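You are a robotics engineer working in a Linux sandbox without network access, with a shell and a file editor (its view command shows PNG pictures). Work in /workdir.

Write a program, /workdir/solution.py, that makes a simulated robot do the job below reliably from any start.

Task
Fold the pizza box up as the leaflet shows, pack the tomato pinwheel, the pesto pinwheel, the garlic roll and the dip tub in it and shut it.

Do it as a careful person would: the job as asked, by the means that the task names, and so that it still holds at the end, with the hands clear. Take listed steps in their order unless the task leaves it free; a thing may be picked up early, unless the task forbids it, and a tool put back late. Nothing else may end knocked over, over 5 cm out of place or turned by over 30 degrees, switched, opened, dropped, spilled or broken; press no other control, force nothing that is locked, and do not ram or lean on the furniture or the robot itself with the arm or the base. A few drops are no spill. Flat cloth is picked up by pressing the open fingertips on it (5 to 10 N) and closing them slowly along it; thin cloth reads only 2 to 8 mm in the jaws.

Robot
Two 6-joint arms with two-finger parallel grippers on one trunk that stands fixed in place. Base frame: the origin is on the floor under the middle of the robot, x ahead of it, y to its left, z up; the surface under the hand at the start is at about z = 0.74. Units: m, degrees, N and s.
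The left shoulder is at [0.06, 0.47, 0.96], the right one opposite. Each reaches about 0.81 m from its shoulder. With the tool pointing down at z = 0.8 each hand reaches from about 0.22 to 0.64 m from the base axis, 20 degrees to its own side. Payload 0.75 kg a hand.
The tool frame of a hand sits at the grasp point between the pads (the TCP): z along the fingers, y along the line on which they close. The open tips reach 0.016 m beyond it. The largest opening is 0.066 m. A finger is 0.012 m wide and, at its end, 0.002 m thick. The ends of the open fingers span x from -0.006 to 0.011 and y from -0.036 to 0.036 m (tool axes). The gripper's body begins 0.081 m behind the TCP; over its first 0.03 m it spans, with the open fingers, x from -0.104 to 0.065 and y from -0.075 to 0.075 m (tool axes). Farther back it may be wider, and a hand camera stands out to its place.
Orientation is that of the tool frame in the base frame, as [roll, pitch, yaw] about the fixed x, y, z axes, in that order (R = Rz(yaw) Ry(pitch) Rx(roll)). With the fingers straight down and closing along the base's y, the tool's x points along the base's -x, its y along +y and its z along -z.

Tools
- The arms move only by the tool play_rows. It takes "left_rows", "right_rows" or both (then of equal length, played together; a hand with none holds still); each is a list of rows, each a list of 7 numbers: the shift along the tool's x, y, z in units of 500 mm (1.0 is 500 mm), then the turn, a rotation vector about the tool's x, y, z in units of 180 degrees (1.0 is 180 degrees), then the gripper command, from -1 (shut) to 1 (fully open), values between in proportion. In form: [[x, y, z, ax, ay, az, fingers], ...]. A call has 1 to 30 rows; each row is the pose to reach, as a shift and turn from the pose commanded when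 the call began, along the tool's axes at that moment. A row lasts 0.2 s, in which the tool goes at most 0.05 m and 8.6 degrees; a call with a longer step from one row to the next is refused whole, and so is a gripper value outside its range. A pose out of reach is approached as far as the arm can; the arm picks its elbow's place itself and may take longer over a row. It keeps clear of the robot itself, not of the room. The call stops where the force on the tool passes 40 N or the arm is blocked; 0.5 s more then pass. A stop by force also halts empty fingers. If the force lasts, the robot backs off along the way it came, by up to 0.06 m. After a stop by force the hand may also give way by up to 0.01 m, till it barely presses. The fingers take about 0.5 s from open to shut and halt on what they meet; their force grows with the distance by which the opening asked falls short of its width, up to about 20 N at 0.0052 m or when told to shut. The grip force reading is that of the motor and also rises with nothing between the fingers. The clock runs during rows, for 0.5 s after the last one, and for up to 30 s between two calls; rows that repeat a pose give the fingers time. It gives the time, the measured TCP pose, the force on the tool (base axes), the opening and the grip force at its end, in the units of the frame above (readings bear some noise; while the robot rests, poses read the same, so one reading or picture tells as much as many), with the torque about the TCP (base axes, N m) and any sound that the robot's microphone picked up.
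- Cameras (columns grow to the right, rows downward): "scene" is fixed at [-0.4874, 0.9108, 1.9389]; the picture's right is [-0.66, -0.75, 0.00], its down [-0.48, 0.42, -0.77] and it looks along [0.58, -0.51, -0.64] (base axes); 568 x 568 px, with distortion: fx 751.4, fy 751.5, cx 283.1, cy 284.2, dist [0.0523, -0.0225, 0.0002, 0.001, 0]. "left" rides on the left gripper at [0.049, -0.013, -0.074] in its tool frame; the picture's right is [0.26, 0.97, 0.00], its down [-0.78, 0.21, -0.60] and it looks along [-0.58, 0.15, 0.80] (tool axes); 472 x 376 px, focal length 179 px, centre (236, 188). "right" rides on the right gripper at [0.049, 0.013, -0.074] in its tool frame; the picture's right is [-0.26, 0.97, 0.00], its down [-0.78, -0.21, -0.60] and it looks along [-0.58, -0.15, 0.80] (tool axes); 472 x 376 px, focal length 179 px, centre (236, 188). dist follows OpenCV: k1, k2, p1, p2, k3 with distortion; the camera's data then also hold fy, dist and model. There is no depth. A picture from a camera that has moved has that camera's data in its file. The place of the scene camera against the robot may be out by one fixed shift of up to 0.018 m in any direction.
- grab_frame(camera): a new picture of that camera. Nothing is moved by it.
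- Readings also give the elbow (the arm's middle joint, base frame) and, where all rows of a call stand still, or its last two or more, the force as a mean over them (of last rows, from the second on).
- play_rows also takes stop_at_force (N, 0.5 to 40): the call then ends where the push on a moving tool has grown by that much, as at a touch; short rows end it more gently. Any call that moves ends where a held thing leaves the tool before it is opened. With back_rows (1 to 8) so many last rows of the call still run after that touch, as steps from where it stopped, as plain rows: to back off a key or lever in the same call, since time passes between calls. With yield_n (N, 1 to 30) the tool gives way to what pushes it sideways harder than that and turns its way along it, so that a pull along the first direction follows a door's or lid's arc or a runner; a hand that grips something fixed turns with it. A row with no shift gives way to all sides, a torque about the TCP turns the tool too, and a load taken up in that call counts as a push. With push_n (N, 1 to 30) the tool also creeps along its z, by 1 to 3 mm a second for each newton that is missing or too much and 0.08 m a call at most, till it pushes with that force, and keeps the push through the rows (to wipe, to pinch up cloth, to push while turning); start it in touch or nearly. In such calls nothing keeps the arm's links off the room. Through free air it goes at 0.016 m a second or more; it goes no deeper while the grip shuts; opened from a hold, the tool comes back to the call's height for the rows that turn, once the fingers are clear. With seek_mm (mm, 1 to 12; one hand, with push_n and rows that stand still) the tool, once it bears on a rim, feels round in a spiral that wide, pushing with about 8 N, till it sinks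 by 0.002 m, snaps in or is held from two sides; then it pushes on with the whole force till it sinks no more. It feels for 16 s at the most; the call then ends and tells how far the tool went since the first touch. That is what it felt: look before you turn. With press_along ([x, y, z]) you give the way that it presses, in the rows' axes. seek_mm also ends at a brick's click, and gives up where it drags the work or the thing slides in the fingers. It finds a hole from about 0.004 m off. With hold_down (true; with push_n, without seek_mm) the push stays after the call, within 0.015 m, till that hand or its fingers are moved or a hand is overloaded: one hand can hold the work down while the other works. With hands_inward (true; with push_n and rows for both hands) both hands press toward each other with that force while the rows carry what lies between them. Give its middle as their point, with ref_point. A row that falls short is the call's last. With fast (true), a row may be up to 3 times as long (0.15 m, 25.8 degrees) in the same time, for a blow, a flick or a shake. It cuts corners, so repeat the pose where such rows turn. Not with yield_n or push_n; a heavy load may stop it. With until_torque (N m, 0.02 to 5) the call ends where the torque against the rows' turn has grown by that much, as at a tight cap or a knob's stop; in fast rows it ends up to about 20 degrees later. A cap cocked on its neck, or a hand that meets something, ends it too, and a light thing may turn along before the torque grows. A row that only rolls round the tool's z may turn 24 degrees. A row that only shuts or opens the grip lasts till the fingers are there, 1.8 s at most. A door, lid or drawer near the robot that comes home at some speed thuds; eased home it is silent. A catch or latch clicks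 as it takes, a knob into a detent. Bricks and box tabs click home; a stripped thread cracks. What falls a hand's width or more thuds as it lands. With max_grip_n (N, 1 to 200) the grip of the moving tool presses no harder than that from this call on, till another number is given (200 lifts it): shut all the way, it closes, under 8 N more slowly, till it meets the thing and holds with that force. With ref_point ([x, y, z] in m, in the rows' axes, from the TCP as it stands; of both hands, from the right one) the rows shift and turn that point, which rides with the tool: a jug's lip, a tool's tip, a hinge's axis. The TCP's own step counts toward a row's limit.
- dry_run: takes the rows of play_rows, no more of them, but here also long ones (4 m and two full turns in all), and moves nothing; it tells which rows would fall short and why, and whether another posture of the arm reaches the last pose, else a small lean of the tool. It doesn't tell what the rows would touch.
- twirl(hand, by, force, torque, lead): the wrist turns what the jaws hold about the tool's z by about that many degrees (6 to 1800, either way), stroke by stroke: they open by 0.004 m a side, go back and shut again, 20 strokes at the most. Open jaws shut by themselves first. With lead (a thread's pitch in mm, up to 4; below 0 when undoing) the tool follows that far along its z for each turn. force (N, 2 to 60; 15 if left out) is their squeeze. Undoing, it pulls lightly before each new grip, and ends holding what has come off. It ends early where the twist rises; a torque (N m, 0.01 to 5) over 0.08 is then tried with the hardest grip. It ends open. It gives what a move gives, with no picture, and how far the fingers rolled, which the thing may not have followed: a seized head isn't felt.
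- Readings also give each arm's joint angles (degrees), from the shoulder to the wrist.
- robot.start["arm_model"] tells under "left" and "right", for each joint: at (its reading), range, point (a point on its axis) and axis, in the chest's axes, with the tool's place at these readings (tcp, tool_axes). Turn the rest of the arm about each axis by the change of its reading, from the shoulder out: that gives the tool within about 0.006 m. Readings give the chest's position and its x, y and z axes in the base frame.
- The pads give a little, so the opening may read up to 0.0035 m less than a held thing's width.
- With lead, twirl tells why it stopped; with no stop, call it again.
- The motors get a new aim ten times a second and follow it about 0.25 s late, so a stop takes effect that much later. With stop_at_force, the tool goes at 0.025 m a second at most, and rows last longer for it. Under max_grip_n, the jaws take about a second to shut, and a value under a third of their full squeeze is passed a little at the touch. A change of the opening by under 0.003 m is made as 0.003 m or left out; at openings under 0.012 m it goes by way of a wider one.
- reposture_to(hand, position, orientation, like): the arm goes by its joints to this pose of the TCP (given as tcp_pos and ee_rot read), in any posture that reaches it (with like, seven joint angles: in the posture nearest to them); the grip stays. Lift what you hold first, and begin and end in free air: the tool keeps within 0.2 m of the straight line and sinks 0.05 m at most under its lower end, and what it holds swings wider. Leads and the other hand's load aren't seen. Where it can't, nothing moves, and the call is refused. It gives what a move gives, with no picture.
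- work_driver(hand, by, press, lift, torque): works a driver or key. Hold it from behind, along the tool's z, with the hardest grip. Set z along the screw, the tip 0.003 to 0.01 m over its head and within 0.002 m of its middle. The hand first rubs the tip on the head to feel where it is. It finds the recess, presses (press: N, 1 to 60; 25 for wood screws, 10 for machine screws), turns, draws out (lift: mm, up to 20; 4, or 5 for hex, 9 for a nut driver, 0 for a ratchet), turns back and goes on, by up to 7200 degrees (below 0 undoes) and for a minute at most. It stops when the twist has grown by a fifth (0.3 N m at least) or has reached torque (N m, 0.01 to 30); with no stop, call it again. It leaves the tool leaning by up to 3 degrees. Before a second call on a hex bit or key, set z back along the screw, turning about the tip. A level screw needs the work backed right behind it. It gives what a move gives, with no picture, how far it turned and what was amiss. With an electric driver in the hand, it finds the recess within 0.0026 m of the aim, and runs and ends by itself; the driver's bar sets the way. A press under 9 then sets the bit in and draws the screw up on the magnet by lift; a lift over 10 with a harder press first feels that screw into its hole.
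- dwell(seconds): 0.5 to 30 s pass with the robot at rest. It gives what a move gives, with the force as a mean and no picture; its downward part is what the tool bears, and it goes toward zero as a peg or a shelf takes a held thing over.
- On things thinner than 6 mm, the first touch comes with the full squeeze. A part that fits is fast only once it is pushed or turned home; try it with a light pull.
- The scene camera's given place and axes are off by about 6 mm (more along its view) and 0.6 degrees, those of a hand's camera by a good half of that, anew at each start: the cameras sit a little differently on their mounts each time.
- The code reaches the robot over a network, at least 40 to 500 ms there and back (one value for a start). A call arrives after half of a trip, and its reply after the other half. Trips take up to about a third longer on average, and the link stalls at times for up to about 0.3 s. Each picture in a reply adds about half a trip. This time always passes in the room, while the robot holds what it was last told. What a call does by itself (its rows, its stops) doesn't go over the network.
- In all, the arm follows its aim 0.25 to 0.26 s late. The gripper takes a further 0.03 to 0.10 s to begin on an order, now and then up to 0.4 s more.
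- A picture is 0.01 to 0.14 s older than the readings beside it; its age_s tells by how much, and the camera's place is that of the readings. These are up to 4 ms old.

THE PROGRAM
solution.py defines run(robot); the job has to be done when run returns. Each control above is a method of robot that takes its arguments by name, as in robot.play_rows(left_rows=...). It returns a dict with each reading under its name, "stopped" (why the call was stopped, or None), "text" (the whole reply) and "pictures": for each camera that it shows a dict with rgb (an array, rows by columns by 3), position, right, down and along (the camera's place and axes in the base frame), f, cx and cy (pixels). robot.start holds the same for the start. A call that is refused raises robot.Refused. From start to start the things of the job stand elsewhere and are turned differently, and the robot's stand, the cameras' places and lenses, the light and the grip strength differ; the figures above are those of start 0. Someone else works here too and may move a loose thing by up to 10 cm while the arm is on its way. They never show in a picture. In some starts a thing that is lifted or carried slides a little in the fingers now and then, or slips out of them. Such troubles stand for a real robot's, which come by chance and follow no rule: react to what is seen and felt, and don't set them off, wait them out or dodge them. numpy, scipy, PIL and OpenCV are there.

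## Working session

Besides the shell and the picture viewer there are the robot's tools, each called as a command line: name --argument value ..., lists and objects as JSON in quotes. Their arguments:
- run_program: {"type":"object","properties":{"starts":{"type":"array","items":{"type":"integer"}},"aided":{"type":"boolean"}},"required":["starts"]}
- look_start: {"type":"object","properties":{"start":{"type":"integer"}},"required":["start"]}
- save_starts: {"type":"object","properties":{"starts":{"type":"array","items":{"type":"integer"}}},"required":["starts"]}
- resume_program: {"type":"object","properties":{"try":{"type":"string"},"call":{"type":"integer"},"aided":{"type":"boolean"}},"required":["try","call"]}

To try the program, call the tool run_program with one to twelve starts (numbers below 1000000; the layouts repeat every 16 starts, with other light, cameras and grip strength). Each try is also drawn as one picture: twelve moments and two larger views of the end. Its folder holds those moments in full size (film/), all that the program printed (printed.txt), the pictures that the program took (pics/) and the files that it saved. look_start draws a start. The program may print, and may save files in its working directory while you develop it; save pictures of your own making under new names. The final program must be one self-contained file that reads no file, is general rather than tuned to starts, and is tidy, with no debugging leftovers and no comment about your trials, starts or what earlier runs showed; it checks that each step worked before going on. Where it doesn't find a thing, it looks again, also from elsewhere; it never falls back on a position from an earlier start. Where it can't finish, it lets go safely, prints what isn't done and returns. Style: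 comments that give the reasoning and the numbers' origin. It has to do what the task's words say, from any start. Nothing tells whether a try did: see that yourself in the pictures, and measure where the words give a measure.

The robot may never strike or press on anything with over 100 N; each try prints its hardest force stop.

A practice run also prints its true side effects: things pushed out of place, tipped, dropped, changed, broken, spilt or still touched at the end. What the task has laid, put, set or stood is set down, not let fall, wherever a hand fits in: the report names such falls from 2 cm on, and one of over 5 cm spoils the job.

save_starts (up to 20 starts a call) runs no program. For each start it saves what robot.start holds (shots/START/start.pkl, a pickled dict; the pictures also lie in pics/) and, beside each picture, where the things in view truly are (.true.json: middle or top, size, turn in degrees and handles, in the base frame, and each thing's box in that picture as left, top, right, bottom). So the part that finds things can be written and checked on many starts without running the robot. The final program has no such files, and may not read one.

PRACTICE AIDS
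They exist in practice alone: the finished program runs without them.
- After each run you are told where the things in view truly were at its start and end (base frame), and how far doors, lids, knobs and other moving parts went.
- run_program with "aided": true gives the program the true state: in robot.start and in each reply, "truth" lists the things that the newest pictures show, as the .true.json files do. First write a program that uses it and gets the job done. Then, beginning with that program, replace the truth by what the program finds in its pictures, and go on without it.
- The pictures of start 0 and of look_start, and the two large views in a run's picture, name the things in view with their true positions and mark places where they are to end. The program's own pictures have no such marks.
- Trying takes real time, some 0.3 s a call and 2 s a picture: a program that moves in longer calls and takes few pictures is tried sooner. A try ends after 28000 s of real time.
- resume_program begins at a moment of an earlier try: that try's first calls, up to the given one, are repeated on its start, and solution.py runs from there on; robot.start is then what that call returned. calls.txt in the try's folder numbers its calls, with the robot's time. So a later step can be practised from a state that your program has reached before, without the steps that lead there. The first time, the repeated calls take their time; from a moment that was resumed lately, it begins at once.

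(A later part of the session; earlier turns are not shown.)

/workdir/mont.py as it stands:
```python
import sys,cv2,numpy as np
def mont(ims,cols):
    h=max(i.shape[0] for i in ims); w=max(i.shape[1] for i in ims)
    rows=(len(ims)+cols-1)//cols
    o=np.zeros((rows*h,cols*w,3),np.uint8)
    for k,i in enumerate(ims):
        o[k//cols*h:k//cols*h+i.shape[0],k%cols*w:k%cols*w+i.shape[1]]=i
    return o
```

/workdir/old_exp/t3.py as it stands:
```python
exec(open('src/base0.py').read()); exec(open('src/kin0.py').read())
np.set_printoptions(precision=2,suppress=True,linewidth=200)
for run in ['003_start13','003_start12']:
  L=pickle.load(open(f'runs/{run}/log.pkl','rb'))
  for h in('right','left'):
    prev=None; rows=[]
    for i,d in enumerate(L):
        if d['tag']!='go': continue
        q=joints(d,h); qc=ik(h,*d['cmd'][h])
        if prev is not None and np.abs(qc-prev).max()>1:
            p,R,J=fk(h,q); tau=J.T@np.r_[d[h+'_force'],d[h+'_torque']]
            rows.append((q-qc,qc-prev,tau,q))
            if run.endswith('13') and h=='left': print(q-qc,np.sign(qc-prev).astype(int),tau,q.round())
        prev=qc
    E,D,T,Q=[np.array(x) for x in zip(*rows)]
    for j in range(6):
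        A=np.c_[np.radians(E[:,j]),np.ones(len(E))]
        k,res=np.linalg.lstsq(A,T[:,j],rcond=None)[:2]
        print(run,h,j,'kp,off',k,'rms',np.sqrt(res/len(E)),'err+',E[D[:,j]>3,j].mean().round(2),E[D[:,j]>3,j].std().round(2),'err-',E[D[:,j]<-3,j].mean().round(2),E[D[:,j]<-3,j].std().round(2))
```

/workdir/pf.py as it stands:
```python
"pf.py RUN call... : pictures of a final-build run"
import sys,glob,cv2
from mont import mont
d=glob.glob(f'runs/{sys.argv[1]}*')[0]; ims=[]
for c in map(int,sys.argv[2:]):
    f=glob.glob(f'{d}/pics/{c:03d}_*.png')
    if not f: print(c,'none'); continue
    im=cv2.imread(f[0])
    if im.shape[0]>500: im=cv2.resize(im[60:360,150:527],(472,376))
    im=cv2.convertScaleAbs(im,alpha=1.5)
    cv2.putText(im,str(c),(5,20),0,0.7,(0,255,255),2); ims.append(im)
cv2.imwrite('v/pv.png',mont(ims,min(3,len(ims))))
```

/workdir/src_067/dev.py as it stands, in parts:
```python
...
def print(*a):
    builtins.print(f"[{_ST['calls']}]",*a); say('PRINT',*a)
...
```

View /workdir/v/pv.png

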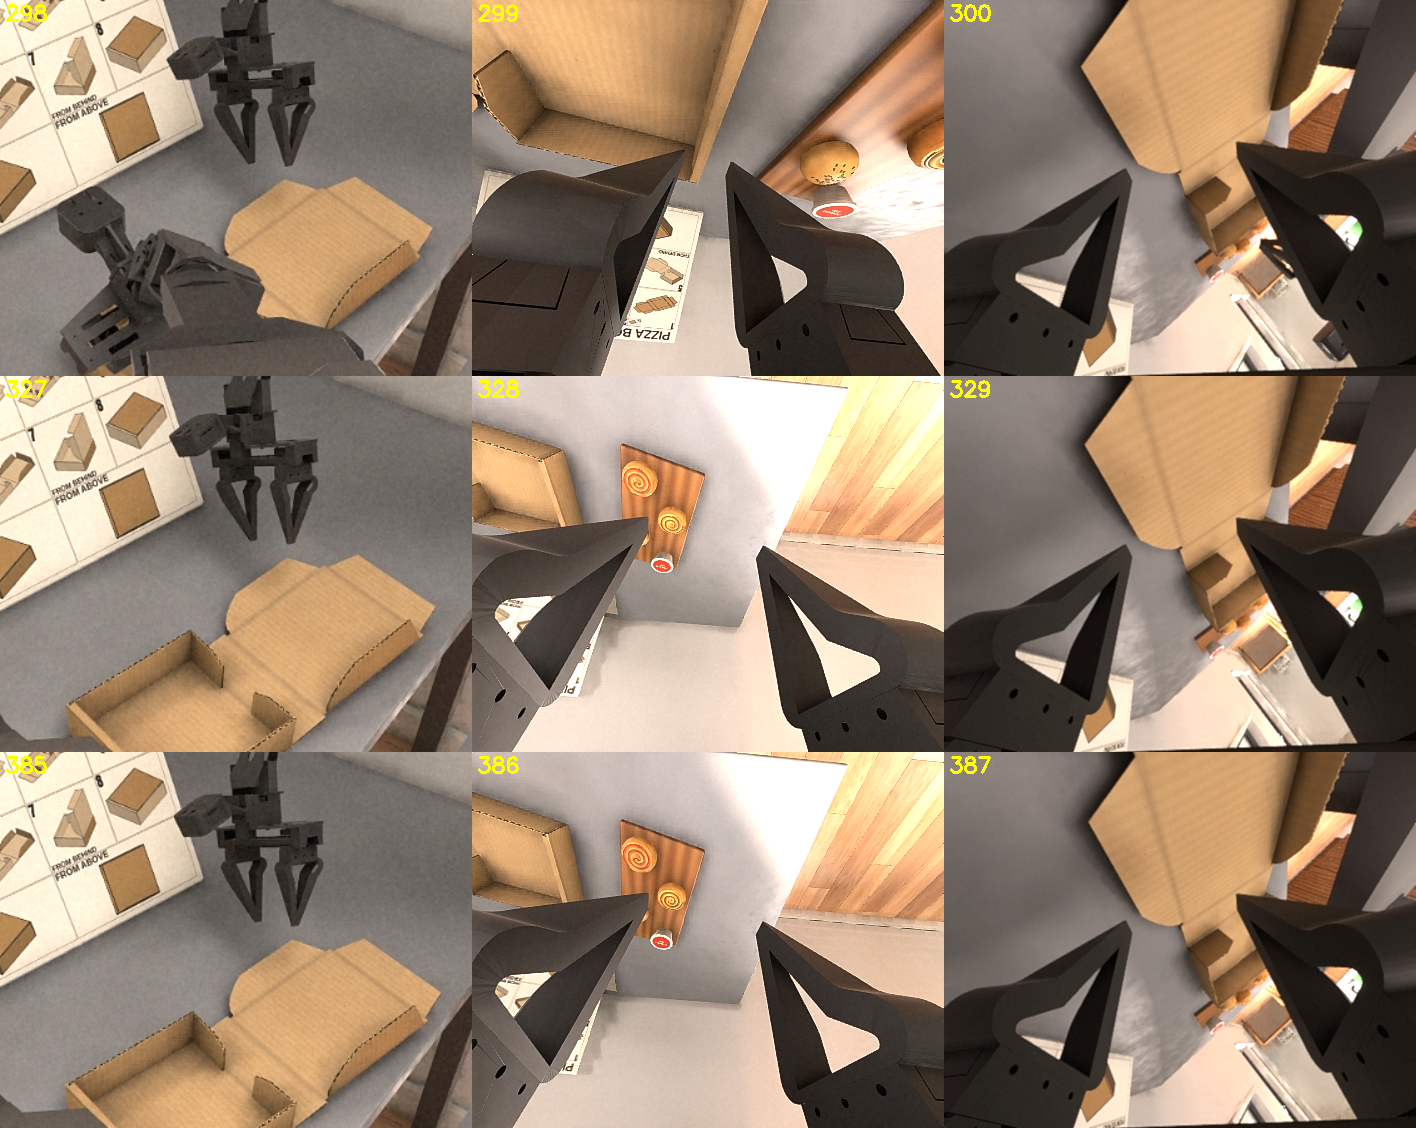

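```bash
cd /workdir && cat > solution.py <<'E'
import numpy as np, cv2
def run(robot):
    s=robot.start
    print({k:v for k,v in s.items() if k.startswith('right') or k.startswith('left')})
    for c in ('scene','right','left'):
        r=robot.grab_frame(camera=c)
        for t in r.get('truth',[]):
            print(c,t)
E
```

```text
(no output)
```

resume_program --try "068_start1007" --call 269 --aided true

```text
start 1007: the program ran to its end; ended at 567 s after 3 calls; force stops 0; side effects: pizza box left dust is still touched; picture: runs/070_start1007/film.png
truly, at the start (base frame, m): pizza box middle [0.462, -0.059, 0.741], turned 172.0 degrees; tomato pinwheel middle [0.397, 0.281, 0.764], turned -74.0 degrees; pizza box inside top [0.461, -0.06, 0.743], turned 172.0 degrees; pesto pinwheel middle [0.471, 0.328, 0.764], turned 56.0 degrees; garlic roll middle [0.513, 0.251, 0.767], turned -104.0 degrees; dip tub middle [0.585, 0.299, 0.767], turned -104.0 degrees; pizza box right side middle [0.356, -0.044, 0.741], turned to 0.0 degrees (shut 90.0, open 0.0); pizza box right front ear middle [0.371, 0.067, 0.741], turned to -0.0 degrees (shut 90.0, open 0.0); pizza box right back ear middle [0.341, -0.155, 0.741], turned to 0.0 degrees (shut 90.0, open 0.0); pizza box front wall middle [0.476, 0.052, 0.741], turned to -0.0 degrees (shut 90.0, open 0.0); pizza box wall top middle [0.48, 0.08, 0.741], turned to -0.0 degrees (shut 90.0, open 0.0); pizza box back wall middle [0.447, -0.169, 0.741], turned to -0.0 degrees (shut 90.0, open 0.0); pizza box inner wall middle [0.484, 0.108, 0.741], turned to 0.0 degrees (shut 90.0, open 0.0); serving board middle [0.49, 0.29, 0.746], turned -104.0 degrees; pizza box left side middle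 [0.567, -0.073, 0.741], turned to 0.0 degrees (shut 90.0, open 0.0); pizza box left front ear middle [0.582, 0.039, 0.741], turned to -0.0 degrees (shut 90.0, open 0.0)
truly, at the end (base frame, m): pizza box middle [0.434, 0.053, 0.741], turned 167.0 degrees; tomato pinwheel middle [0.397, 0.281, 0.764], turned -74.0 degrees; pizza box inside top [0.433, 0.051, 0.743], turned 167.0 degrees; pesto pinwheel middle [0.471, 0.328, 0.764], turned 56.0 degrees; garlic roll middle [0.513, 0.251, 0.767], turned -104.0 degrees; dip tub middle [0.585, 0.299, 0.767], turned -104.0 degrees; pizza box left lid wing middle [0.479, -0.184, 0.758], turned to 1.4 degrees (shut 90.0, open 0.0); pizza box wall top middle [0.452, 0.134, 0.792], turned to 86.3 degrees (shut 90.0, open 0.0); pizza box inner wall middle [0.451, 0.13, 0.767], turned to 92.8 degrees (shut 90.0, open 0.0); pizza box front wall middle [0.453, 0.137, 0.767], turned to 89.4 degrees (shut 90.0, open 0.0); pizza box lid middle [0.386, -0.159, 0.757], turned to -1.8 degrees (shut 90.0, open 0.0); pizza box lid flap middle [0.363, -0.258, 0.769], turned to 1.4 degrees (shut 90.0, open 0.0); pizza box left side middle [0.513, 0.035, 0.767], turned to 90.0 degrees (shut 90.0, open 0.0); pizza box back wall middle [0.409, -0.056, 0.745], turned to 8.0 degrees (shut 90.0, open 0.0); pizza box left back ear middle [0.468, -0.039, 0.766], turned to 92.9 degrees (shut 90.0, open 0.0); pizza box right lid wing middle [0.313, -0.144, 0.777], turned to 97.1 degrees (shut 90.0, open 0.0)
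truly, parts that move: pizza box right side turns from 90 (shut) to 0 (open) degrees: 0 at the start, -7.9 to 144.5 on the way, 89.1 at the end; pizza box right front ear turns from 90 (shut) to 0 (open) degrees: -0 at the start, -21.1 to 156.6 on the way, 89.6 at the end; pizza box right back ear turns from 90 (shut) to 0 (open) degrees: 0 at the start, -21.1 to 172 on the way, 92.3 at the end; pizza box front wall turns from 90 (shut) to 0 (open) degrees: -0 at the start, -0 to 91 on the way, 89.4 at the end; pizza box wall top turns from 90 (shut) to 0 (open) degrees: -0 at the start, -0 to 98 on the way, 86.3 at the end; pizza box back wall turns from 90 (shut) to 0 (open) degrees: -0 at the start, -1.5 to 9.9 on the way, 8 at the end; pizza box inner wall turns from 90 (shut) to 0 (open) degrees: 0 at the start, 0 to 111 on the way, 92.8 at the end; pizza box left side turns from 90 (shut) to 0 (open) degrees: 0 at the start, 0 to 139.1 on the way, 90 at the end
ame': 'pesto pinwheel', 'centre': [0.471, 0.328, 0.764], 'size': [0.054, 0.054, 0.024], 'yaw': 56.0, 'tilt': 0, 'foot_top_z': [0.752, 0.776]}
left {'name': 'garlic roll', 'centre': [0.513, 0.251, 0.767], 'size': [0.051, 0.051, 0.03], 'yaw': -104.0, 'tilt': 0, 'foot_top_z': [0.752, 0.782]}
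left {'name': 'dip tub', 'centre': [0.585, 0.299, 0.767], 'size': [0.051, 0.051, 0.03], 'yaw': -104.0, 'tilt': 0, 'foot_top_z': [0.752, 0.781]}
left {'name': 'pizza box left lid wing', 'centre': [0.479, -0.184, 0.758], 'handles': [[0.491, -0.198, 0.76]], 'moves': 'turns', 'axis': [-0.22, -0.97, 0.11], 'pivot': [0.461, -0.176, 0.757], 'now': 1.4, 'shut_open': [90.0, 0.0]}
left {'name': 'pizza box wall top', 'centre': [0.452, 0.134, 0.792], 'moves': 'turns', 'axis': [0.98, -0.22, 0.0], 'pivot': [0.453, 0.138, 0.791], 'now': 86.3, 'shut_open': [90.0, 0.0]}
left {'name': 'pizza box inner wall', 'centre': [0.451, 0.13, 0.767], 'handles': [[0.451, 0.13, 0.751]], 'moves': 'turns', 'axis': [0.98, -0.22, 0.0], 'pivot': [0.451, 0.131, 0.792], 'now': 92.8, 'shut_open': [90.0, 0.0]}
left {'name': 'pizza box front wall', 'centre': [0.453, 0.137, 0.767], 'moves': 'turns', 'axis': [0.98, -0.22, 0.0], 'pivot': [0.453, 0.137, 0.742], 'now': 89.4, 'shut_open': [90.0, 0.0]}
left {'name': 'pizza box lid', 'centre': [0.386, -0.159, 0.757], 'moves': 'turns', 'axis': [-0.98, 0.22, 0.0], 'pivot': [0.404, -0.08, 0.748], 'now': -1.8, 'shut_open': [90.0, 0.0]}
left {'name': 'pizza box lid flap', 'centre': [0.363, -0.258, 0.769], 'handles': [[0.36, -0.271, 0.77]], 'moves': 'turns', 'axis': [-0.98, 0.22, 0.0], 'pivot': [0.368, -0.238, 0.766], 'now': 1.4, 'shut_open': [90.0, 0.0]}
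left {'name': 'pizza box left side', 'centre': [0.513, 0.035, 0.767], 'moves': 'turns', 'axis': [-0.22, -0.98, 0.0], 'pivot': [0.513, 0.035, 0.741], 'now': 90.0, 'shut_open': [90.0, 0.0]}
left {'name': 'pizza box back wall', 'centre': [0.409, -0.056, 0.745], 'moves': 'turns', 'axis': [-0.98, 0.22, 0.0], 'pivot': [0.415, -0.032, 0.741], 'now': 8.0, 'shut_open': [90.0, 0.0]}
left {'name': 'pizza box left back ear', 'centre': [0.468, -0.039, 0.766], 'handles': [[0.447, -0.033, 0.756]], 'moves': 'turns', 'axis': [0.0, 0.0, -1.0], 'pivot': [0.495, -0.047, 0.767], 'now': 92.9, 'shut_open': [90.0, 0.0]}
left {'name': 'pizza box right lid wing', 'centre': [0.313, -0.144, 0.777], 'handles': [[0.312, -0.154, 0.792]], 'moves': 'turns', 'axis': [0.22, 0.97, -0.11], 'pivot': [0.311, -0.142, 0.757], 'now': 97.1, 'shut_open': [90.0, 0.0]}
```

```bash
cd /workdir && head -1 runs/070_start1007/printed.txt; ls runs/070_start1007/pics; python3 - <<'E'
import glob,cv2
from mont import mont
fs=sorted(glob.glob('runs/070_start1007/pics/*.png'))[-3:]
ims=[]
for f in fs:
    im=cv2.imread(f)
    if 'scene' in f: im=cv2.resize(im[120:290,280:493],(708,564),interpolation=cv2.INTER_CUBIC)
    elif 'left' in f: continue
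    else: im=cv2.resize(im,(708,564))
    ims.append(cv2.convertScaleAbs(im,alpha=1.6))
cv2.imwrite('v/pv.png',mont(ims,2))
E
```

```text
{'left_tcp_pos': [0.4405, 0.1232, 0.8461], 'left_ee_rot': [-178.6, 27.1, 165.5], 'left_force': [2.1, -3.5, -3.9], 'left_torque': [-0.03, -0.04, -0.03], 'left_grip_width': 0.0264, 'left_grip_force': 0.1, 'left_joint angles': [47.4, 27.3, 0.0, 98.5, -24.8, 32.7, 51.0], 'left_elbow': [0.189, 0.33, 1.1991], 'right_tcp_pos': [0.4735, -0.1871, 0.7776], 'right_ee_rot': [148.4, 12.6, -114.7], 'right_force': [12.1, 4.3, -4.8], 'right_torque': [-0.11, 0.12, 0.1], 'right_grip_width': 0.0659, 'right_grip_force': 0.1, 'right_joint angles': [22.6, 52.7, 0.0, 67.4, 31.7, 76.8, -58.3], 'right_elbow': [0.3141, -0.364, 1.094], "right joints allow a turn about the tool's z of": [230.0, -110.0]}
315_scene.json
315_scene.png
316_right.json
316_right.png
317_left.json
317_left.png
```

View /workdir/v/pv.png

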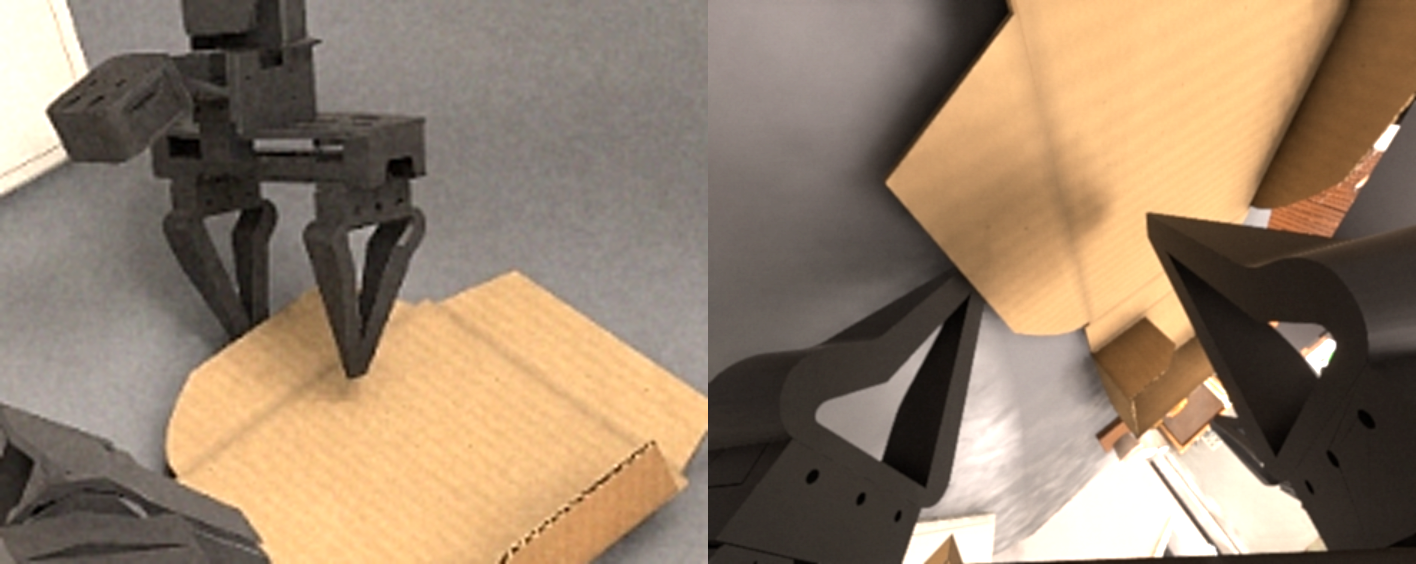

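resume_program --try "068_start1007" --call 271 --aided true

```text
start 1007: the program ran to its end; ended at 575 s after 3 calls; force stops 0; side effects: pizza box lid is still touched; pizza box left dust is still touched; pizza box does not stay where it was left; picture: runs/071_start1007/film.png
truly, at the start (base frame, m): pizza box middle [0.462, -0.059, 0.741], turned 172.0 degrees; tomato pinwheel middle [0.397, 0.281, 0.764], turned -74.0 degrees; pizza box inside top [0.461, -0.06, 0.743], turned 172.0 degrees; pesto pinwheel middle [0.471, 0.328, 0.764], turned 56.0 degrees; garlic roll middle [0.513, 0.251, 0.767], turned -104.0 degrees; dip tub middle [0.585, 0.299, 0.767], turned -104.0 degrees; pizza box right side middle [0.356, -0.044, 0.741], turned to 0.0 degrees (shut 90.0, open 0.0); pizza box right front ear middle [0.371, 0.067, 0.741], turned to -0.0 degrees (shut 90.0, open 0.0); pizza box right back ear middle [0.341, -0.155, 0.741], turned to 0.0 degrees (shut 90.0, open 0.0); pizza box front wall middle [0.476, 0.052, 0.741], turned to -0.0 degrees (shut 90.0, open 0.0); pizza box wall top middle [0.48, 0.08, 0.741], turned to -0.0 degrees (shut 90.0, open 0.0); pizza box back wall middle [0.447, -0.169, 0.741], turned to -0.0 degrees (shut 90.0, open 0.0); pizza box inner wall middle [0.484, 0.108, 0.741], turned to 0.0 degrees (shut 90.0, open 0.0); serving board middle [0.49, 0.29, 0.746], turned -104.0 degrees; pizza box left side middle [0.567, -0.073, 0.741], turned to 0.0 degrees (shut 90.0, open 0.0); pizza box left front ear middle [0.582, 0.039, 0.741], turned to -0.0 degrees (shut 90.0, open 0.0)
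truly, at the end (base frame, m): pizza box middle [0.43, 0.056, 0.756], turned 167.0 degrees; tomato pinwheel middle [0.397, 0.281, 0.764], turned -74.0 degrees; pizza box inside top [0.429, 0.054, 0.757], turned 167.0 degrees; pesto pinwheel middle [0.471, 0.328, 0.764], turned 56.0 degrees; garlic roll middle [0.513, 0.251, 0.767], turned -104.0 degrees; dip tub middle [0.585, 0.299, 0.767], turned -104.0 degrees; pizza box left lid wing middle [0.475, -0.18, 0.751], turned to 14.6 degrees (shut 90.0, open 0.0); pizza box lid middle [0.383, -0.157, 0.744], turned to 0.1 degrees (shut 90.0, open 0.0); pizza box back wall middle [0.406, -0.053, 0.744], turned to 7.8 degrees (shut 90.0, open 0.0); pizza box right lid wing middle [0.309, -0.143, 0.761], turned to 97.1 degrees (shut 90.0, open 0.0); pizza box right back ear middle [0.358, -0.015, 0.768], turned to 92.3 degrees (shut 90.0, open 0.0); pizza box left back ear middle [0.463, -0.038, 0.77], turned to 92.9 degrees (shut 90.0, open 0.0); pizza box lid flap middle [0.361, -0.256, 0.744], turned to 1.3 degrees (shut 90.0, open 0.0); pizza box right side middle [0.348, 0.07, 0.778], turned to 89.1 degrees (shut 90.0, open 0.0); pizza box left side middle [0.508, 0.035, 0.783], turned to 90.0 degrees (shut 90.0, open 0.0); pizza box inner wall middle [0.445, 0.13, 0.792], turned to 92.8 degrees (shut 90.0, open 0.0)
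truly, parts that move: pizza box right side turns from 90 (shut) to 0 (open) degrees: 0 at the start, 0 to 89.1 on the way, 89.1 at the end; pizza box right front ear turns from 90 (shut) to 0 (open) degrees: -0 at the start, -0 to -0 on the way, -0 at the end; pizza box right back ear turns from 90 (shut) to 0 (open) degrees: 0 at the start, 0 to 92.3 on the way, 92.3 at the end; pizza box front wall turns from 90 (shut) to 0 (open) degrees: -0 at the start, -0 to 89.4 on the way, 89.4 at the end; pizza box wall top turns from 90 (shut) to 0 (open) degrees: -0 at the start, -0 to 86.3 on the way, 86.3 at the end; pizza box back wall turns from 90 (shut) to 0 (open) degrees: -0 at the start, -0 to 8.3 on the way, 7.8 at the end; pizza box inner wall turns from 90 (shut) to 0 (open) degrees: 0 at the start, 0 to 92.8 on the way, 92.8 at the end; pizza box left side turns from 90 (shut) to 0 (open) degrees: 0 at the start, 0 to 90 on the way, 90 at the end
.764], 'size': [0.054, 0.054, 0.024], 'yaw': 56.0, 'tilt': 0, 'foot_top_z': [0.752, 0.776]}
left {'name': 'garlic roll', 'centre': [0.513, 0.251, 0.767], 'size': [0.051, 0.051, 0.03], 'yaw': -104.0, 'tilt': 0, 'foot_top_z': [0.752, 0.782]}
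left {'name': 'dip tub', 'centre': [0.585, 0.299, 0.767], 'size': [0.051, 0.051, 0.03], 'yaw': -104.0, 'tilt': 0, 'foot_top_z': [0.752, 0.781]}
left {'name': 'pizza box left lid wing', 'centre': [0.475, -0.18, 0.751], 'handles': [[0.487, -0.195, 0.755]], 'moves': 'turns', 'axis': [-0.22, -0.98, 0.0], 'pivot': [0.458, -0.173, 0.746], 'now': 14.6, 'shut_open': [90.0, 0.0]}
left {'name': 'pizza box lid', 'centre': [0.383, -0.157, 0.744], 'moves': 'turns', 'axis': [-0.98, 0.22, -0.03], 'pivot': [0.4, -0.077, 0.744], 'now': 0.1, 'shut_open': [90.0, 0.0]}
left {'name': 'pizza box back wall', 'centre': [0.406, -0.053, 0.744], 'moves': 'turns', 'axis': [-0.98, 0.22, -0.03], 'pivot': [0.411, -0.028, 0.744], 'now': 7.8, 'shut_open': [90.0, 0.0]}
left {'name': 'pizza box right lid wing', 'centre': [0.309, -0.143, 0.761], 'handles': [[0.308, -0.155, 0.775]], 'moves': 'turns', 'axis': [0.22, 0.98, 0.0], 'pivot': [0.308, -0.14, 0.741], 'now': 97.1, 'shut_open': [90.0, 0.0]}
left {'name': 'pizza box right back ear', 'centre': [0.358, -0.015, 0.768], 'handles': [[0.38, -0.019, 0.765]], 'moves': 'turns', 'axis': [-0.07, -0.12, 0.99], 'pivot': [0.331, -0.01, 0.767], 'now': 92.3, 'shut_open': [90.0, 0.0]}
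left {'name': 'pizza box left back ear', 'centre': [0.463, -0.038, 0.77], 'handles': [[0.443, -0.031, 0.76]], 'moves': 'turns', 'axis': [0.06, 0.13, -0.99], 'pivot': [0.49, -0.046, 0.772], 'now': 92.9, 'shut_open': [90.0, 0.0]}
left {'name': 'pizza box lid flap', 'centre': [0.361, -0.256, 0.744], 'handles': [[0.358, -0.269, 0.744]], 'moves': 'turns', 'axis': [-0.98, 0.22, -0.03], 'pivot': [0.365, -0.236, 0.743], 'now': 1.3, 'shut_open': [90.0, 0.0]}
left {'name': 'pizza box right side', 'centre': [0.348, 0.07, 0.778], 'moves': 'turns', 'axis': [0.21, 0.97, 0.14], 'pivot': [0.35, 0.073, 0.753], 'now': 89.1, 'shut_open': [90.0, 0.0]}
left {'name': 'pizza box left side', 'centre': [0.508, 0.035, 0.783], 'moves': 'turns', 'axis': [-0.21, -0.97, -0.14], 'pivot': [0.509, 0.038, 0.758], 'now': 90.0, 'shut_open': [90.0, 0.0]}
left {'name': 'pizza box inner wall', 'centre': [0.445, 0.13, 0.792], 'handles': [[0.446, 0.131, 0.776]], 'moves': 'turns', 'axis': [0.98, -0.22, 0.03], 'pivot': [0.444, 0.127, 0.817], 'now': 92.8, 'shut_open': [90.0, 0.0]}
```

resume_program --try "068_start1007" --call 272 --aided true

```text
start 1007: the program ran to its end; ended at 578 s after 3 calls; force stops 0; side effects: pizza box lid is still touched; picture: runs/072_start1007/film.png
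truly, at the start (base frame, m): pizza box middle [0.462, -0.059, 0.741], turned 172.0 degrees; tomato pinwheel middle [0.397, 0.281, 0.764], turned -74.0 degrees; pizza box inside top [0.461, -0.06, 0.743], turned 172.0 degrees; pesto pinwheel middle [0.471, 0.328, 0.764], turned 56.0 degrees; garlic roll middle [0.513, 0.251, 0.767], turned -104.0 degrees; dip tub middle [0.585, 0.299, 0.767], turned -104.0 degrees; pizza box right side middle [0.356, -0.044, 0.741], turned to 0.0 degrees (shut 90.0, open 0.0); pizza box right front ear middle [0.371, 0.067, 0.741], turned to -0.0 degrees (shut 90.0, open 0.0); pizza box right back ear middle [0.341, -0.155, 0.741], turned to 0.0 degrees (shut 90.0, open 0.0); pizza box front wall middle [0.476, 0.052, 0.741], turned to -0.0 degrees (shut 90.0, open 0.0); pizza box wall top middle [0.48, 0.08, 0.741], turned to -0.0 degrees (shut 90.0, open 0.0); pizza box back wall middle [0.447, -0.169, 0.741], turned to -0.0 degrees (shut 90.0, open 0.0); pizza box inner wall middle [0.484, 0.108, 0.741], turned to 0.0 degrees (shut 90.0, open 0.0); serving board middle [0.49, 0.29, 0.746], turned -104.0 degrees; pizza box left side middle [0.567, -0.073, 0.741], turned to 0.0 degrees (shut 90.0, open 0.0); pizza box left front ear middle [0.582, 0.039, 0.741], turned to -0.0 degrees (shut 90.0, open 0.0)
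truly, at the end (base frame, m): pizza box middle [0.43, 0.056, 0.753], turned 167.0 degrees; tomato pinwheel middle [0.397, 0.281, 0.764], turned -74.0 degrees; pizza box inside top [0.429, 0.055, 0.754], turned 167.0 degrees; pesto pinwheel middle [0.471, 0.328, 0.764], turned 56.0 degrees; garlic roll middle [0.513, 0.251, 0.767], turned -104.0 degrees; dip tub middle [0.585, 0.299, 0.767], turned -104.0 degrees; pizza box lid middle [0.381, -0.156, 0.741], turned to 0.1 degrees (shut 90.0, open 0.0); pizza box back wall middle [0.405, -0.052, 0.741], turned to 7.3 degrees (shut 90.0, open 0.0); pizza box right lid wing middle [0.308, -0.142, 0.761], turned to 97.1 degrees (shut 90.0, open 0.0); pizza box left lid wing middle [0.475, -0.18, 0.742], turned to 0.4 degrees (shut 90.0, open 0.0); pizza box right back ear middle [0.358, -0.014, 0.767], turned to 92.3 degrees (shut 90.0, open 0.0); pizza box left back ear middle [0.463, -0.038, 0.767], turned to 92.8 degrees (shut 90.0, open 0.0); pizza box lid flap middle [0.359, -0.255, 0.742], turned to 1.3 degrees (shut 90.0, open 0.0); pizza box right side middle [0.349, 0.071, 0.778], turned to 89.1 degrees (shut 90.0, open 0.0); pizza box left side middle [0.508, 0.035, 0.778], turned to 90.0 degrees (shut 90.0, open 0.0); pizza box inner wall middle [0.447, 0.13, 0.788], turned to 92.8 degrees (shut 90.0, open 0.0)
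truly, parts that move: pizza box right side turns from 90 (shut) to 0 (open) degrees: 0 at the start, 0 to 89.1 on the way, 89.1 at the end; pizza box right front ear turns from 90 (shut) to 0 (open) degrees: -0 at the start, -0 to -0 on the way, -0 at the end; pizza box right back ear turns from 90 (shut) to 0 (open) degrees: 0 at the start, 0 to 92.3 on the way, 92.3 at the end; pizza box front wall turns from 90 (shut) to 0 (open) degrees: -0 at the start, -0 to 89.4 on the way, 89.4 at the end; pizza box wall top turns from 90 (shut) to 0 (open) degrees: -0 at the start, -0 to 86.3 on the way, 86.3 at the end; pizza box back wall turns from 90 (shut) to 0 (open) degrees: -0 at the start, -0 to 8.3 on the way, 7.3 at the end; pizza box inner wall turns from 90 (shut) to 0 (open) degrees: 0 at the start, 0 to 92.8 on the way, 92.8 at the end; pizza box left side turns from 90 (shut) to 0 (open) degrees: 0 at the start, 0 to 90 on the way, 90 at the end
, 0.764], 'size': [0.054, 0.054, 0.024], 'yaw': 56.0, 'tilt': 0, 'foot_top_z': [0.752, 0.776]}
left {'name': 'garlic roll', 'centre': [0.513, 0.251, 0.767], 'size': [0.051, 0.051, 0.03], 'yaw': -104.0, 'tilt': 0, 'foot_top_z': [0.752, 0.782]}
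left {'name': 'dip tub', 'centre': [0.585, 0.299, 0.767], 'size': [0.051, 0.051, 0.03], 'yaw': -104.0, 'tilt': 0, 'foot_top_z': [0.752, 0.781]}
left {'name': 'pizza box lid', 'centre': [0.381, -0.156, 0.741], 'moves': 'turns', 'axis': [-0.98, 0.22, 0.0], 'pivot': [0.4, -0.076, 0.741], 'now': 0.1, 'shut_open': [90.0, 0.0]}
left {'name': 'pizza box back wall', 'centre': [0.405, -0.052, 0.741], 'moves': 'turns', 'axis': [-0.98, 0.22, 0.0], 'pivot': [0.411, -0.027, 0.741], 'now': 7.3, 'shut_open': [90.0, 0.0]}
left {'name': 'pizza box right lid wing', 'centre': [0.308, -0.142, 0.761], 'handles': [[0.307, -0.154, 0.775]], 'moves': 'turns', 'axis': [0.22, 0.98, 0.0], 'pivot': [0.306, -0.139, 0.741], 'now': 97.1, 'shut_open': [90.0, 0.0]}
left {'name': 'pizza box left lid wing', 'centre': [0.475, -0.18, 0.742], 'handles': [[0.486, -0.195, 0.742]], 'moves': 'turns', 'axis': [-0.22, -0.98, 0.0], 'pivot': [0.457, -0.173, 0.741], 'now': 0.4, 'shut_open': [90.0, 0.0]}
left {'name': 'pizza box right back ear', 'centre': [0.358, -0.014, 0.767], 'handles': [[0.38, -0.018, 0.764]], 'moves': 'turns', 'axis': [-0.04, -0.12, 0.99], 'pivot': [0.331, -0.009, 0.767], 'now': 92.3, 'shut_open': [90.0, 0.0]}
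left {'name': 'pizza box left back ear', 'centre': [0.463, -0.038, 0.767], 'handles': [[0.443, -0.031, 0.757]], 'moves': 'turns', 'axis': [0.03, 0.13, -0.99], 'pivot': [0.49, -0.045, 0.767], 'now': 92.8, 'shut_open': [90.0, 0.0]}
left {'name': 'pizza box lid flap', 'centre': [0.359, -0.255, 0.742], 'handles': [[0.356, -0.268, 0.742]], 'moves': 'turns', 'axis': [-0.98, 0.22, 0.0], 'pivot': [0.363, -0.235, 0.741], 'now': 1.3, 'shut_open': [90.0, 0.0]}
left {'name': 'pizza box right side', 'centre': [0.349, 0.071, 0.778], 'moves': 'turns', 'axis': [0.22, 0.97, 0.13], 'pivot': [0.35, 0.074, 0.753], 'now': 89.1, 'shut_open': [90.0, 0.0]}
left {'name': 'pizza box left side', 'centre': [0.508, 0.035, 0.778], 'moves': 'turns', 'axis': [-0.22, -0.97, -0.13], 'pivot': [0.509, 0.038, 0.753], 'now': 90.0, 'shut_open': [90.0, 0.0]}
left {'name': 'pizza box inner wall', 'centre': [0.447, 0.13, 0.788], 'handles': [[0.447, 0.132, 0.772]], 'moves': 'turns', 'axis': [0.98, -0.22, 0.0], 'pivot': [0.446, 0.128, 0.813], 'now': 92.8, 'shut_open': [90.0, 0.0]}
```

```bash
cd /workdir && for r in 071 072; do head -1 runs/${r}_start1007/printed.txt | cut -c1-700; done; python3 - <<'E'
import glob,cv2
from mont import mont
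ims=[]
for r in ('071','072'):
  fs=sorted(glob.glob(f'runs/{r}_start1007/pics/*.png'))[-3:]
  for f in fs:
    im=cv2.imread(f)
    if 'scene' in f: continue
    else: im=cv2.resize(im,(600,478))
    ims.append(cv2.convertScaleAbs(im,alpha=1.6))
cv2.imwrite('v/pv.png',mont(ims,2))
E
```

```text
{'left_tcp_pos': [0.3728, -0.1287, 0.7672], 'left_ee_rot': [-159.2, 20.8, 164.3], 'left_force': [-2.6, 4.0, 16.1], 'left_torque': [-0.33, -0.03, 0.04], 'left_grip_width': 0.0, 'left_grip_force': 22.4, 'left_joint angles': [62.4, 63.6, 0.0, 45.6, 0.1, 41.8, 42.7], 'left_elbow': [0.197, 0.208, 1.0401], 'right_tcp_pos': [0.4713, -0.1843, 0.7785], 'right_ee_rot': [148.4, 12.7, -114.4], 'right_force': [8.3, 5.0, -7.6], 'right_torque': [-0.04, 0.27, 0.14], 'right_grip_width': 0.0659, 'right_grip_force': 0.0, 'right_joint angles': [23.0, 52.5, 0.0, 67.6, 31.7, 76.7, -58.4], 'right_elbow': [0.3121, -0.363, 1.095], "left joints allow a turn about the tool's z of": [210.0, -130.0]}
{'left_tcp_pos': [0.3721, -0.1278, 0.7652], 'left_ee_rot': [-159.4, 20.5, 164.4], 'left_force': [-5.5, 4.0, 19.0], 'left_torque': [-0.08, 0.23, 0.0], 'left_grip_width': 0.0, 'left_grip_force': 22.4, 'left_joint angles': [62.4, 63.7, 0.0, 45.6, 0.2, 42.1, 42.9], 'left_elbow': [0.197, 0.208, 1.0391], 'right_tcp_pos': [0.4302, -0.1763, 0.804], 'right_ee_rot': [147.1, 11.9, -114.2], 'right_force': [10.4, 4.2, -4.3], 'right_torque': [-0.1, 0.13, 0.11], 'right_grip_width': 0.0659, 'right_grip_force': 0.1, 'right_joint angles': [25.6, 44.6, 0.0, 78.4, 33.0, 74.7, -57.8], 'right_elbow': [0.2881, -0.361, 1.132], "left joints allow a turn about the tool's z of": [210.0, -130.0], "right joints allow a 
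```

View /workdir/v/pv.png

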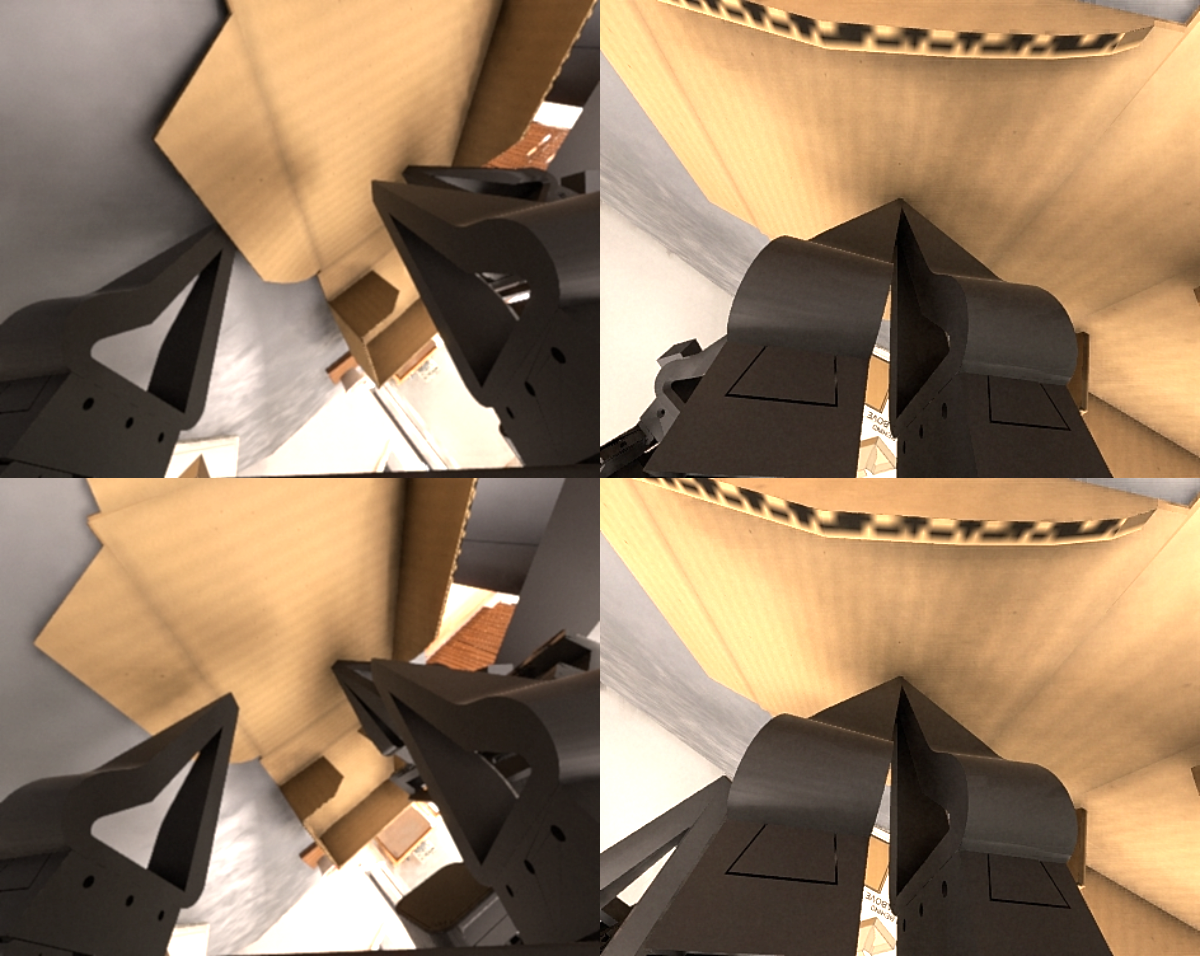

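```bash
cd /workdir && ls runs/068_start1009/pics | grep png | awk -F_ '$1>330' | tr '\n' ' '; sed -n '305,350p' runs/068_start1009/calls.txt | tr '\n' ';'; cat src/c_food.py; cat t3.py
```

```text
335_scene.png 336_left.png 337_right.png 340_scene.png 341_left.png 342_right.png 344_left.png 346_left.png 353_left.png 354_scene.png 355_left.png 356_right.png 358_left.png 360_left.png 369_scene.png 370_left.png 371_right.png 373_left.png 375_left.png 382_left.png 383_scene.png 384_left.png 385_right.png 387_left.png 389_left.png 396_left.png 397_scene.png 398_left.png 399_right.png 401_left.png 403_left.png 410_left.png 412_scene.png 413_left.png 414_right.png 419_scene.png 420_left.png 421_right.png 425_scene.png 426_left.png 427_right.png 430_scene.png 431_left.png 432_right.png 438_scene.png 439_left.png 440_right.png 448_scene.png 449_left.png 450_right.png 453_scene.png 454_left.png 455_right.png 305 616.8 s play_rows;306 622.7 s play_rows;307 622.8 s grab_frame;308 622.9 s grab_frame;309 623.0 s grab_frame;310 625.9 s play_rows;311 625.9 s grab_frame;312 628.2 s play_rows;313 628.3 s grab_frame;314 630.6 s play_rows;315 632.9 s play_rows;316 638.2 s play_rows;317 641.2 s play_rows;318 642.4 s play_rows;319 644.3 s play_rows;320 644.4 s grab_frame;321 644.5 s grab_frame;322 644.6 s grab_frame;323 644.7 s grab_frame;324 649.4 s play_rows;325 649.4 s grab_frame;326 651.8 s play_rows;327 651.8 s grab_frame;328 654.1 s play_rows;329 659.5 s play_rows;330 662.7 s play_rows;331 663.4 s play_rows;332 664.2 s play_rows;333 667.0 s play_rows;334 667.8 s play_rows;335 668.5 s play_rows;336 668.6 s grab_frame;337 668.7 s grab_frame;338 668.8 s grab_frame;339 671.6 s play_rows;340 671.7 s grab_frame;341 674.1 s play_rows;342 674.1 s grab_frame;343 676.4 s play_rows;344 678.6 s play_rows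;345 683.8 s play_rows;346 686.8 s play_rows;347 687.9 s play_rows;348 689.9 s play_rows;349 689.9 s grab_frame;350 690.1 s grab_frame;# ---------------------------------------------------------------- the food

# name: (height of the rings that show it, width in the jaws, its place in the box, the hand's azimuth there).
# The places are 62 mm apart, which leaves room for the wings beside them. The jaws open along a diagonal,
# where there is most room; at the back it is the one that passes between the ears.
FOOD = {"tomato pinwheel": (23, 52, (31, -32), -45), "pesto pinwheel": (23, 52, (-31, -32), 45),
        "garlic roll": (15, 42, (31, 30), -45), "dip tub": (29, 46, (-31, 30), -45)}
FOOD_RADIUS = 27.0


def spot_food(cam, name, around, span, taken=()):
    """The likeliest place of a food within `span` of a point on the surface that it stands on, or None.

    The picture is laid onto the level of the food's rings, a point a mm. A filter for circular symmetry
    answers to spiral, lid and outline alike, and not to the board's grain; colour tells which food it is."""
    ticks = np.arange(-span - 32, span + 33.0)
    grid = np.stack(np.meshgrid(ticks, ticks, FOOD[name][0], indexing="ij"), -1)[:, :, 0] + around
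    u = cam.project(grid)
    light, red, warm = (cam.sample(c, u, 0) for c in (cam.light, cam.red, cam.warm))
    seen = ((warm > 0.3) | (light > 62)) & ((grid - cam.p) @ cam.R[:, 2] > 25)
    x, y = np.mgrid[-32:33, -32:33]

    def mean(image, inner, outer, kernel=1):
        ring = (np.hypot(x, y) >= inner) & (np.hypot(x, y) <= outer)
        return fftconvolve(image, ring * kernel / ring.sum(), "valid").real

    def rings(image, faint, inner, outer):
        gx, gy = np.gradient(image)
        direction = (gx + 1j * gy) ** 2 / (gx * gx + gy * gy + faint ** 2)
        return mean(direction, inner, outer, np.exp(-2j * np.arctan2(y, x)))

    def between(value, low, high):
        return np.clip(np.minimum(value - low, high - value) / 0.06 + 0.5, 0, 1)

    share, shade = mean(seen * 1.0, 0, 18), np.log(light + 10)
    redness, warmth = (mean(c * seen, 0, 18) / np.maximum(share, 0.3) for c in (red, warm))
    spiral = rings(shade, 0.02, 5, 20)
    outline = (rings(shade, 0.02, 24, 27.5) + rings(red, 0.015, 24, 27.5)) / 2
    # Mean redness: roll 0.26, pesto 0.3, tomato 0.45, the tub's label 0.9 (less in a glare) in a white rim.
    # Dough is warm in colour all over.
    if name == "dip tub":
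        score = (outline + rings(red, 0.015, 17, 22)) / 2 * between(mean(warm, 22, 24), -1, 0.45) * (redness > 0.1)
    elif name == "garlic roll":
        score = (1.4 * outline - abs(spiral - 0.05)) * between(redness, 0.15, 0.38) * between(warmth, 0.58, 1.1)
    else:
        low, high = (0.37, 0.64) if name == "tomato pinwheel" else (0.15, 0.38)
        score = spiral * between(redness, low, high) * between(mean(1.0 * (warm > 0.35), 0, 23), 0.85, 2)
    places = grid[32:-32, 32:-32] - UP * FOOD[name][0]
    for p in taken:
        score[np.linalg.norm((places - p)[..., :2], axis=2) < FOOD_RADIUS] = 0
    score *= share > 0.7
    best = np.unravel_index(score.argmax(), score.shape)
    # A food in plain view scores 0.5 to 0.9, its look-alikes up to 0.36.
    return places[best] if score[best] > 0.38 else None


from lib import *
r=sys.argv[1]; a,b=int(sys.argv[2]),int(sys.argv[3])
L=load(r); T={}
for e in L:
    for t in e.get('truth',[]) or []:
        n=t['name'].replace('pizza box ',''); T[SHORT.get(n,n)]=t
    if not(a<=e['call']<=b) or e['fn']=='grab_frame': continue
    est=Estimate(); est.x=e['x'].copy()
    s=''
    bx=T.get('pizza box')
    for h in HANDS:
        arm=Arm(h,e,est); p,R=arm.pose(); g=arm.pose(e['arm'][h][0])[0]
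        if p[2]>950: continue
        if bx:
            B=Rz(wrap(bx['yaw']+180)); c=np.array(bx['centre'])*1000; c[2]=740
        else: B,c=est.box()
        s+=f" {h[0]}: box{B.T@(p-c)} lag{B.T@(g-p)} F{B.T@np.array(e[h+'_force'])} w{arm.width:.0f}"
    print(e['call'],s, (np.array(bx['centre'])*1000), round(wrap(bx['yaw']+180),1) if bx else '')
```

```bash
cd /workdir && python3 pf.py 068_start1009 358 360 369 370 373 375 382 389 396
```

```text
(no output)
```

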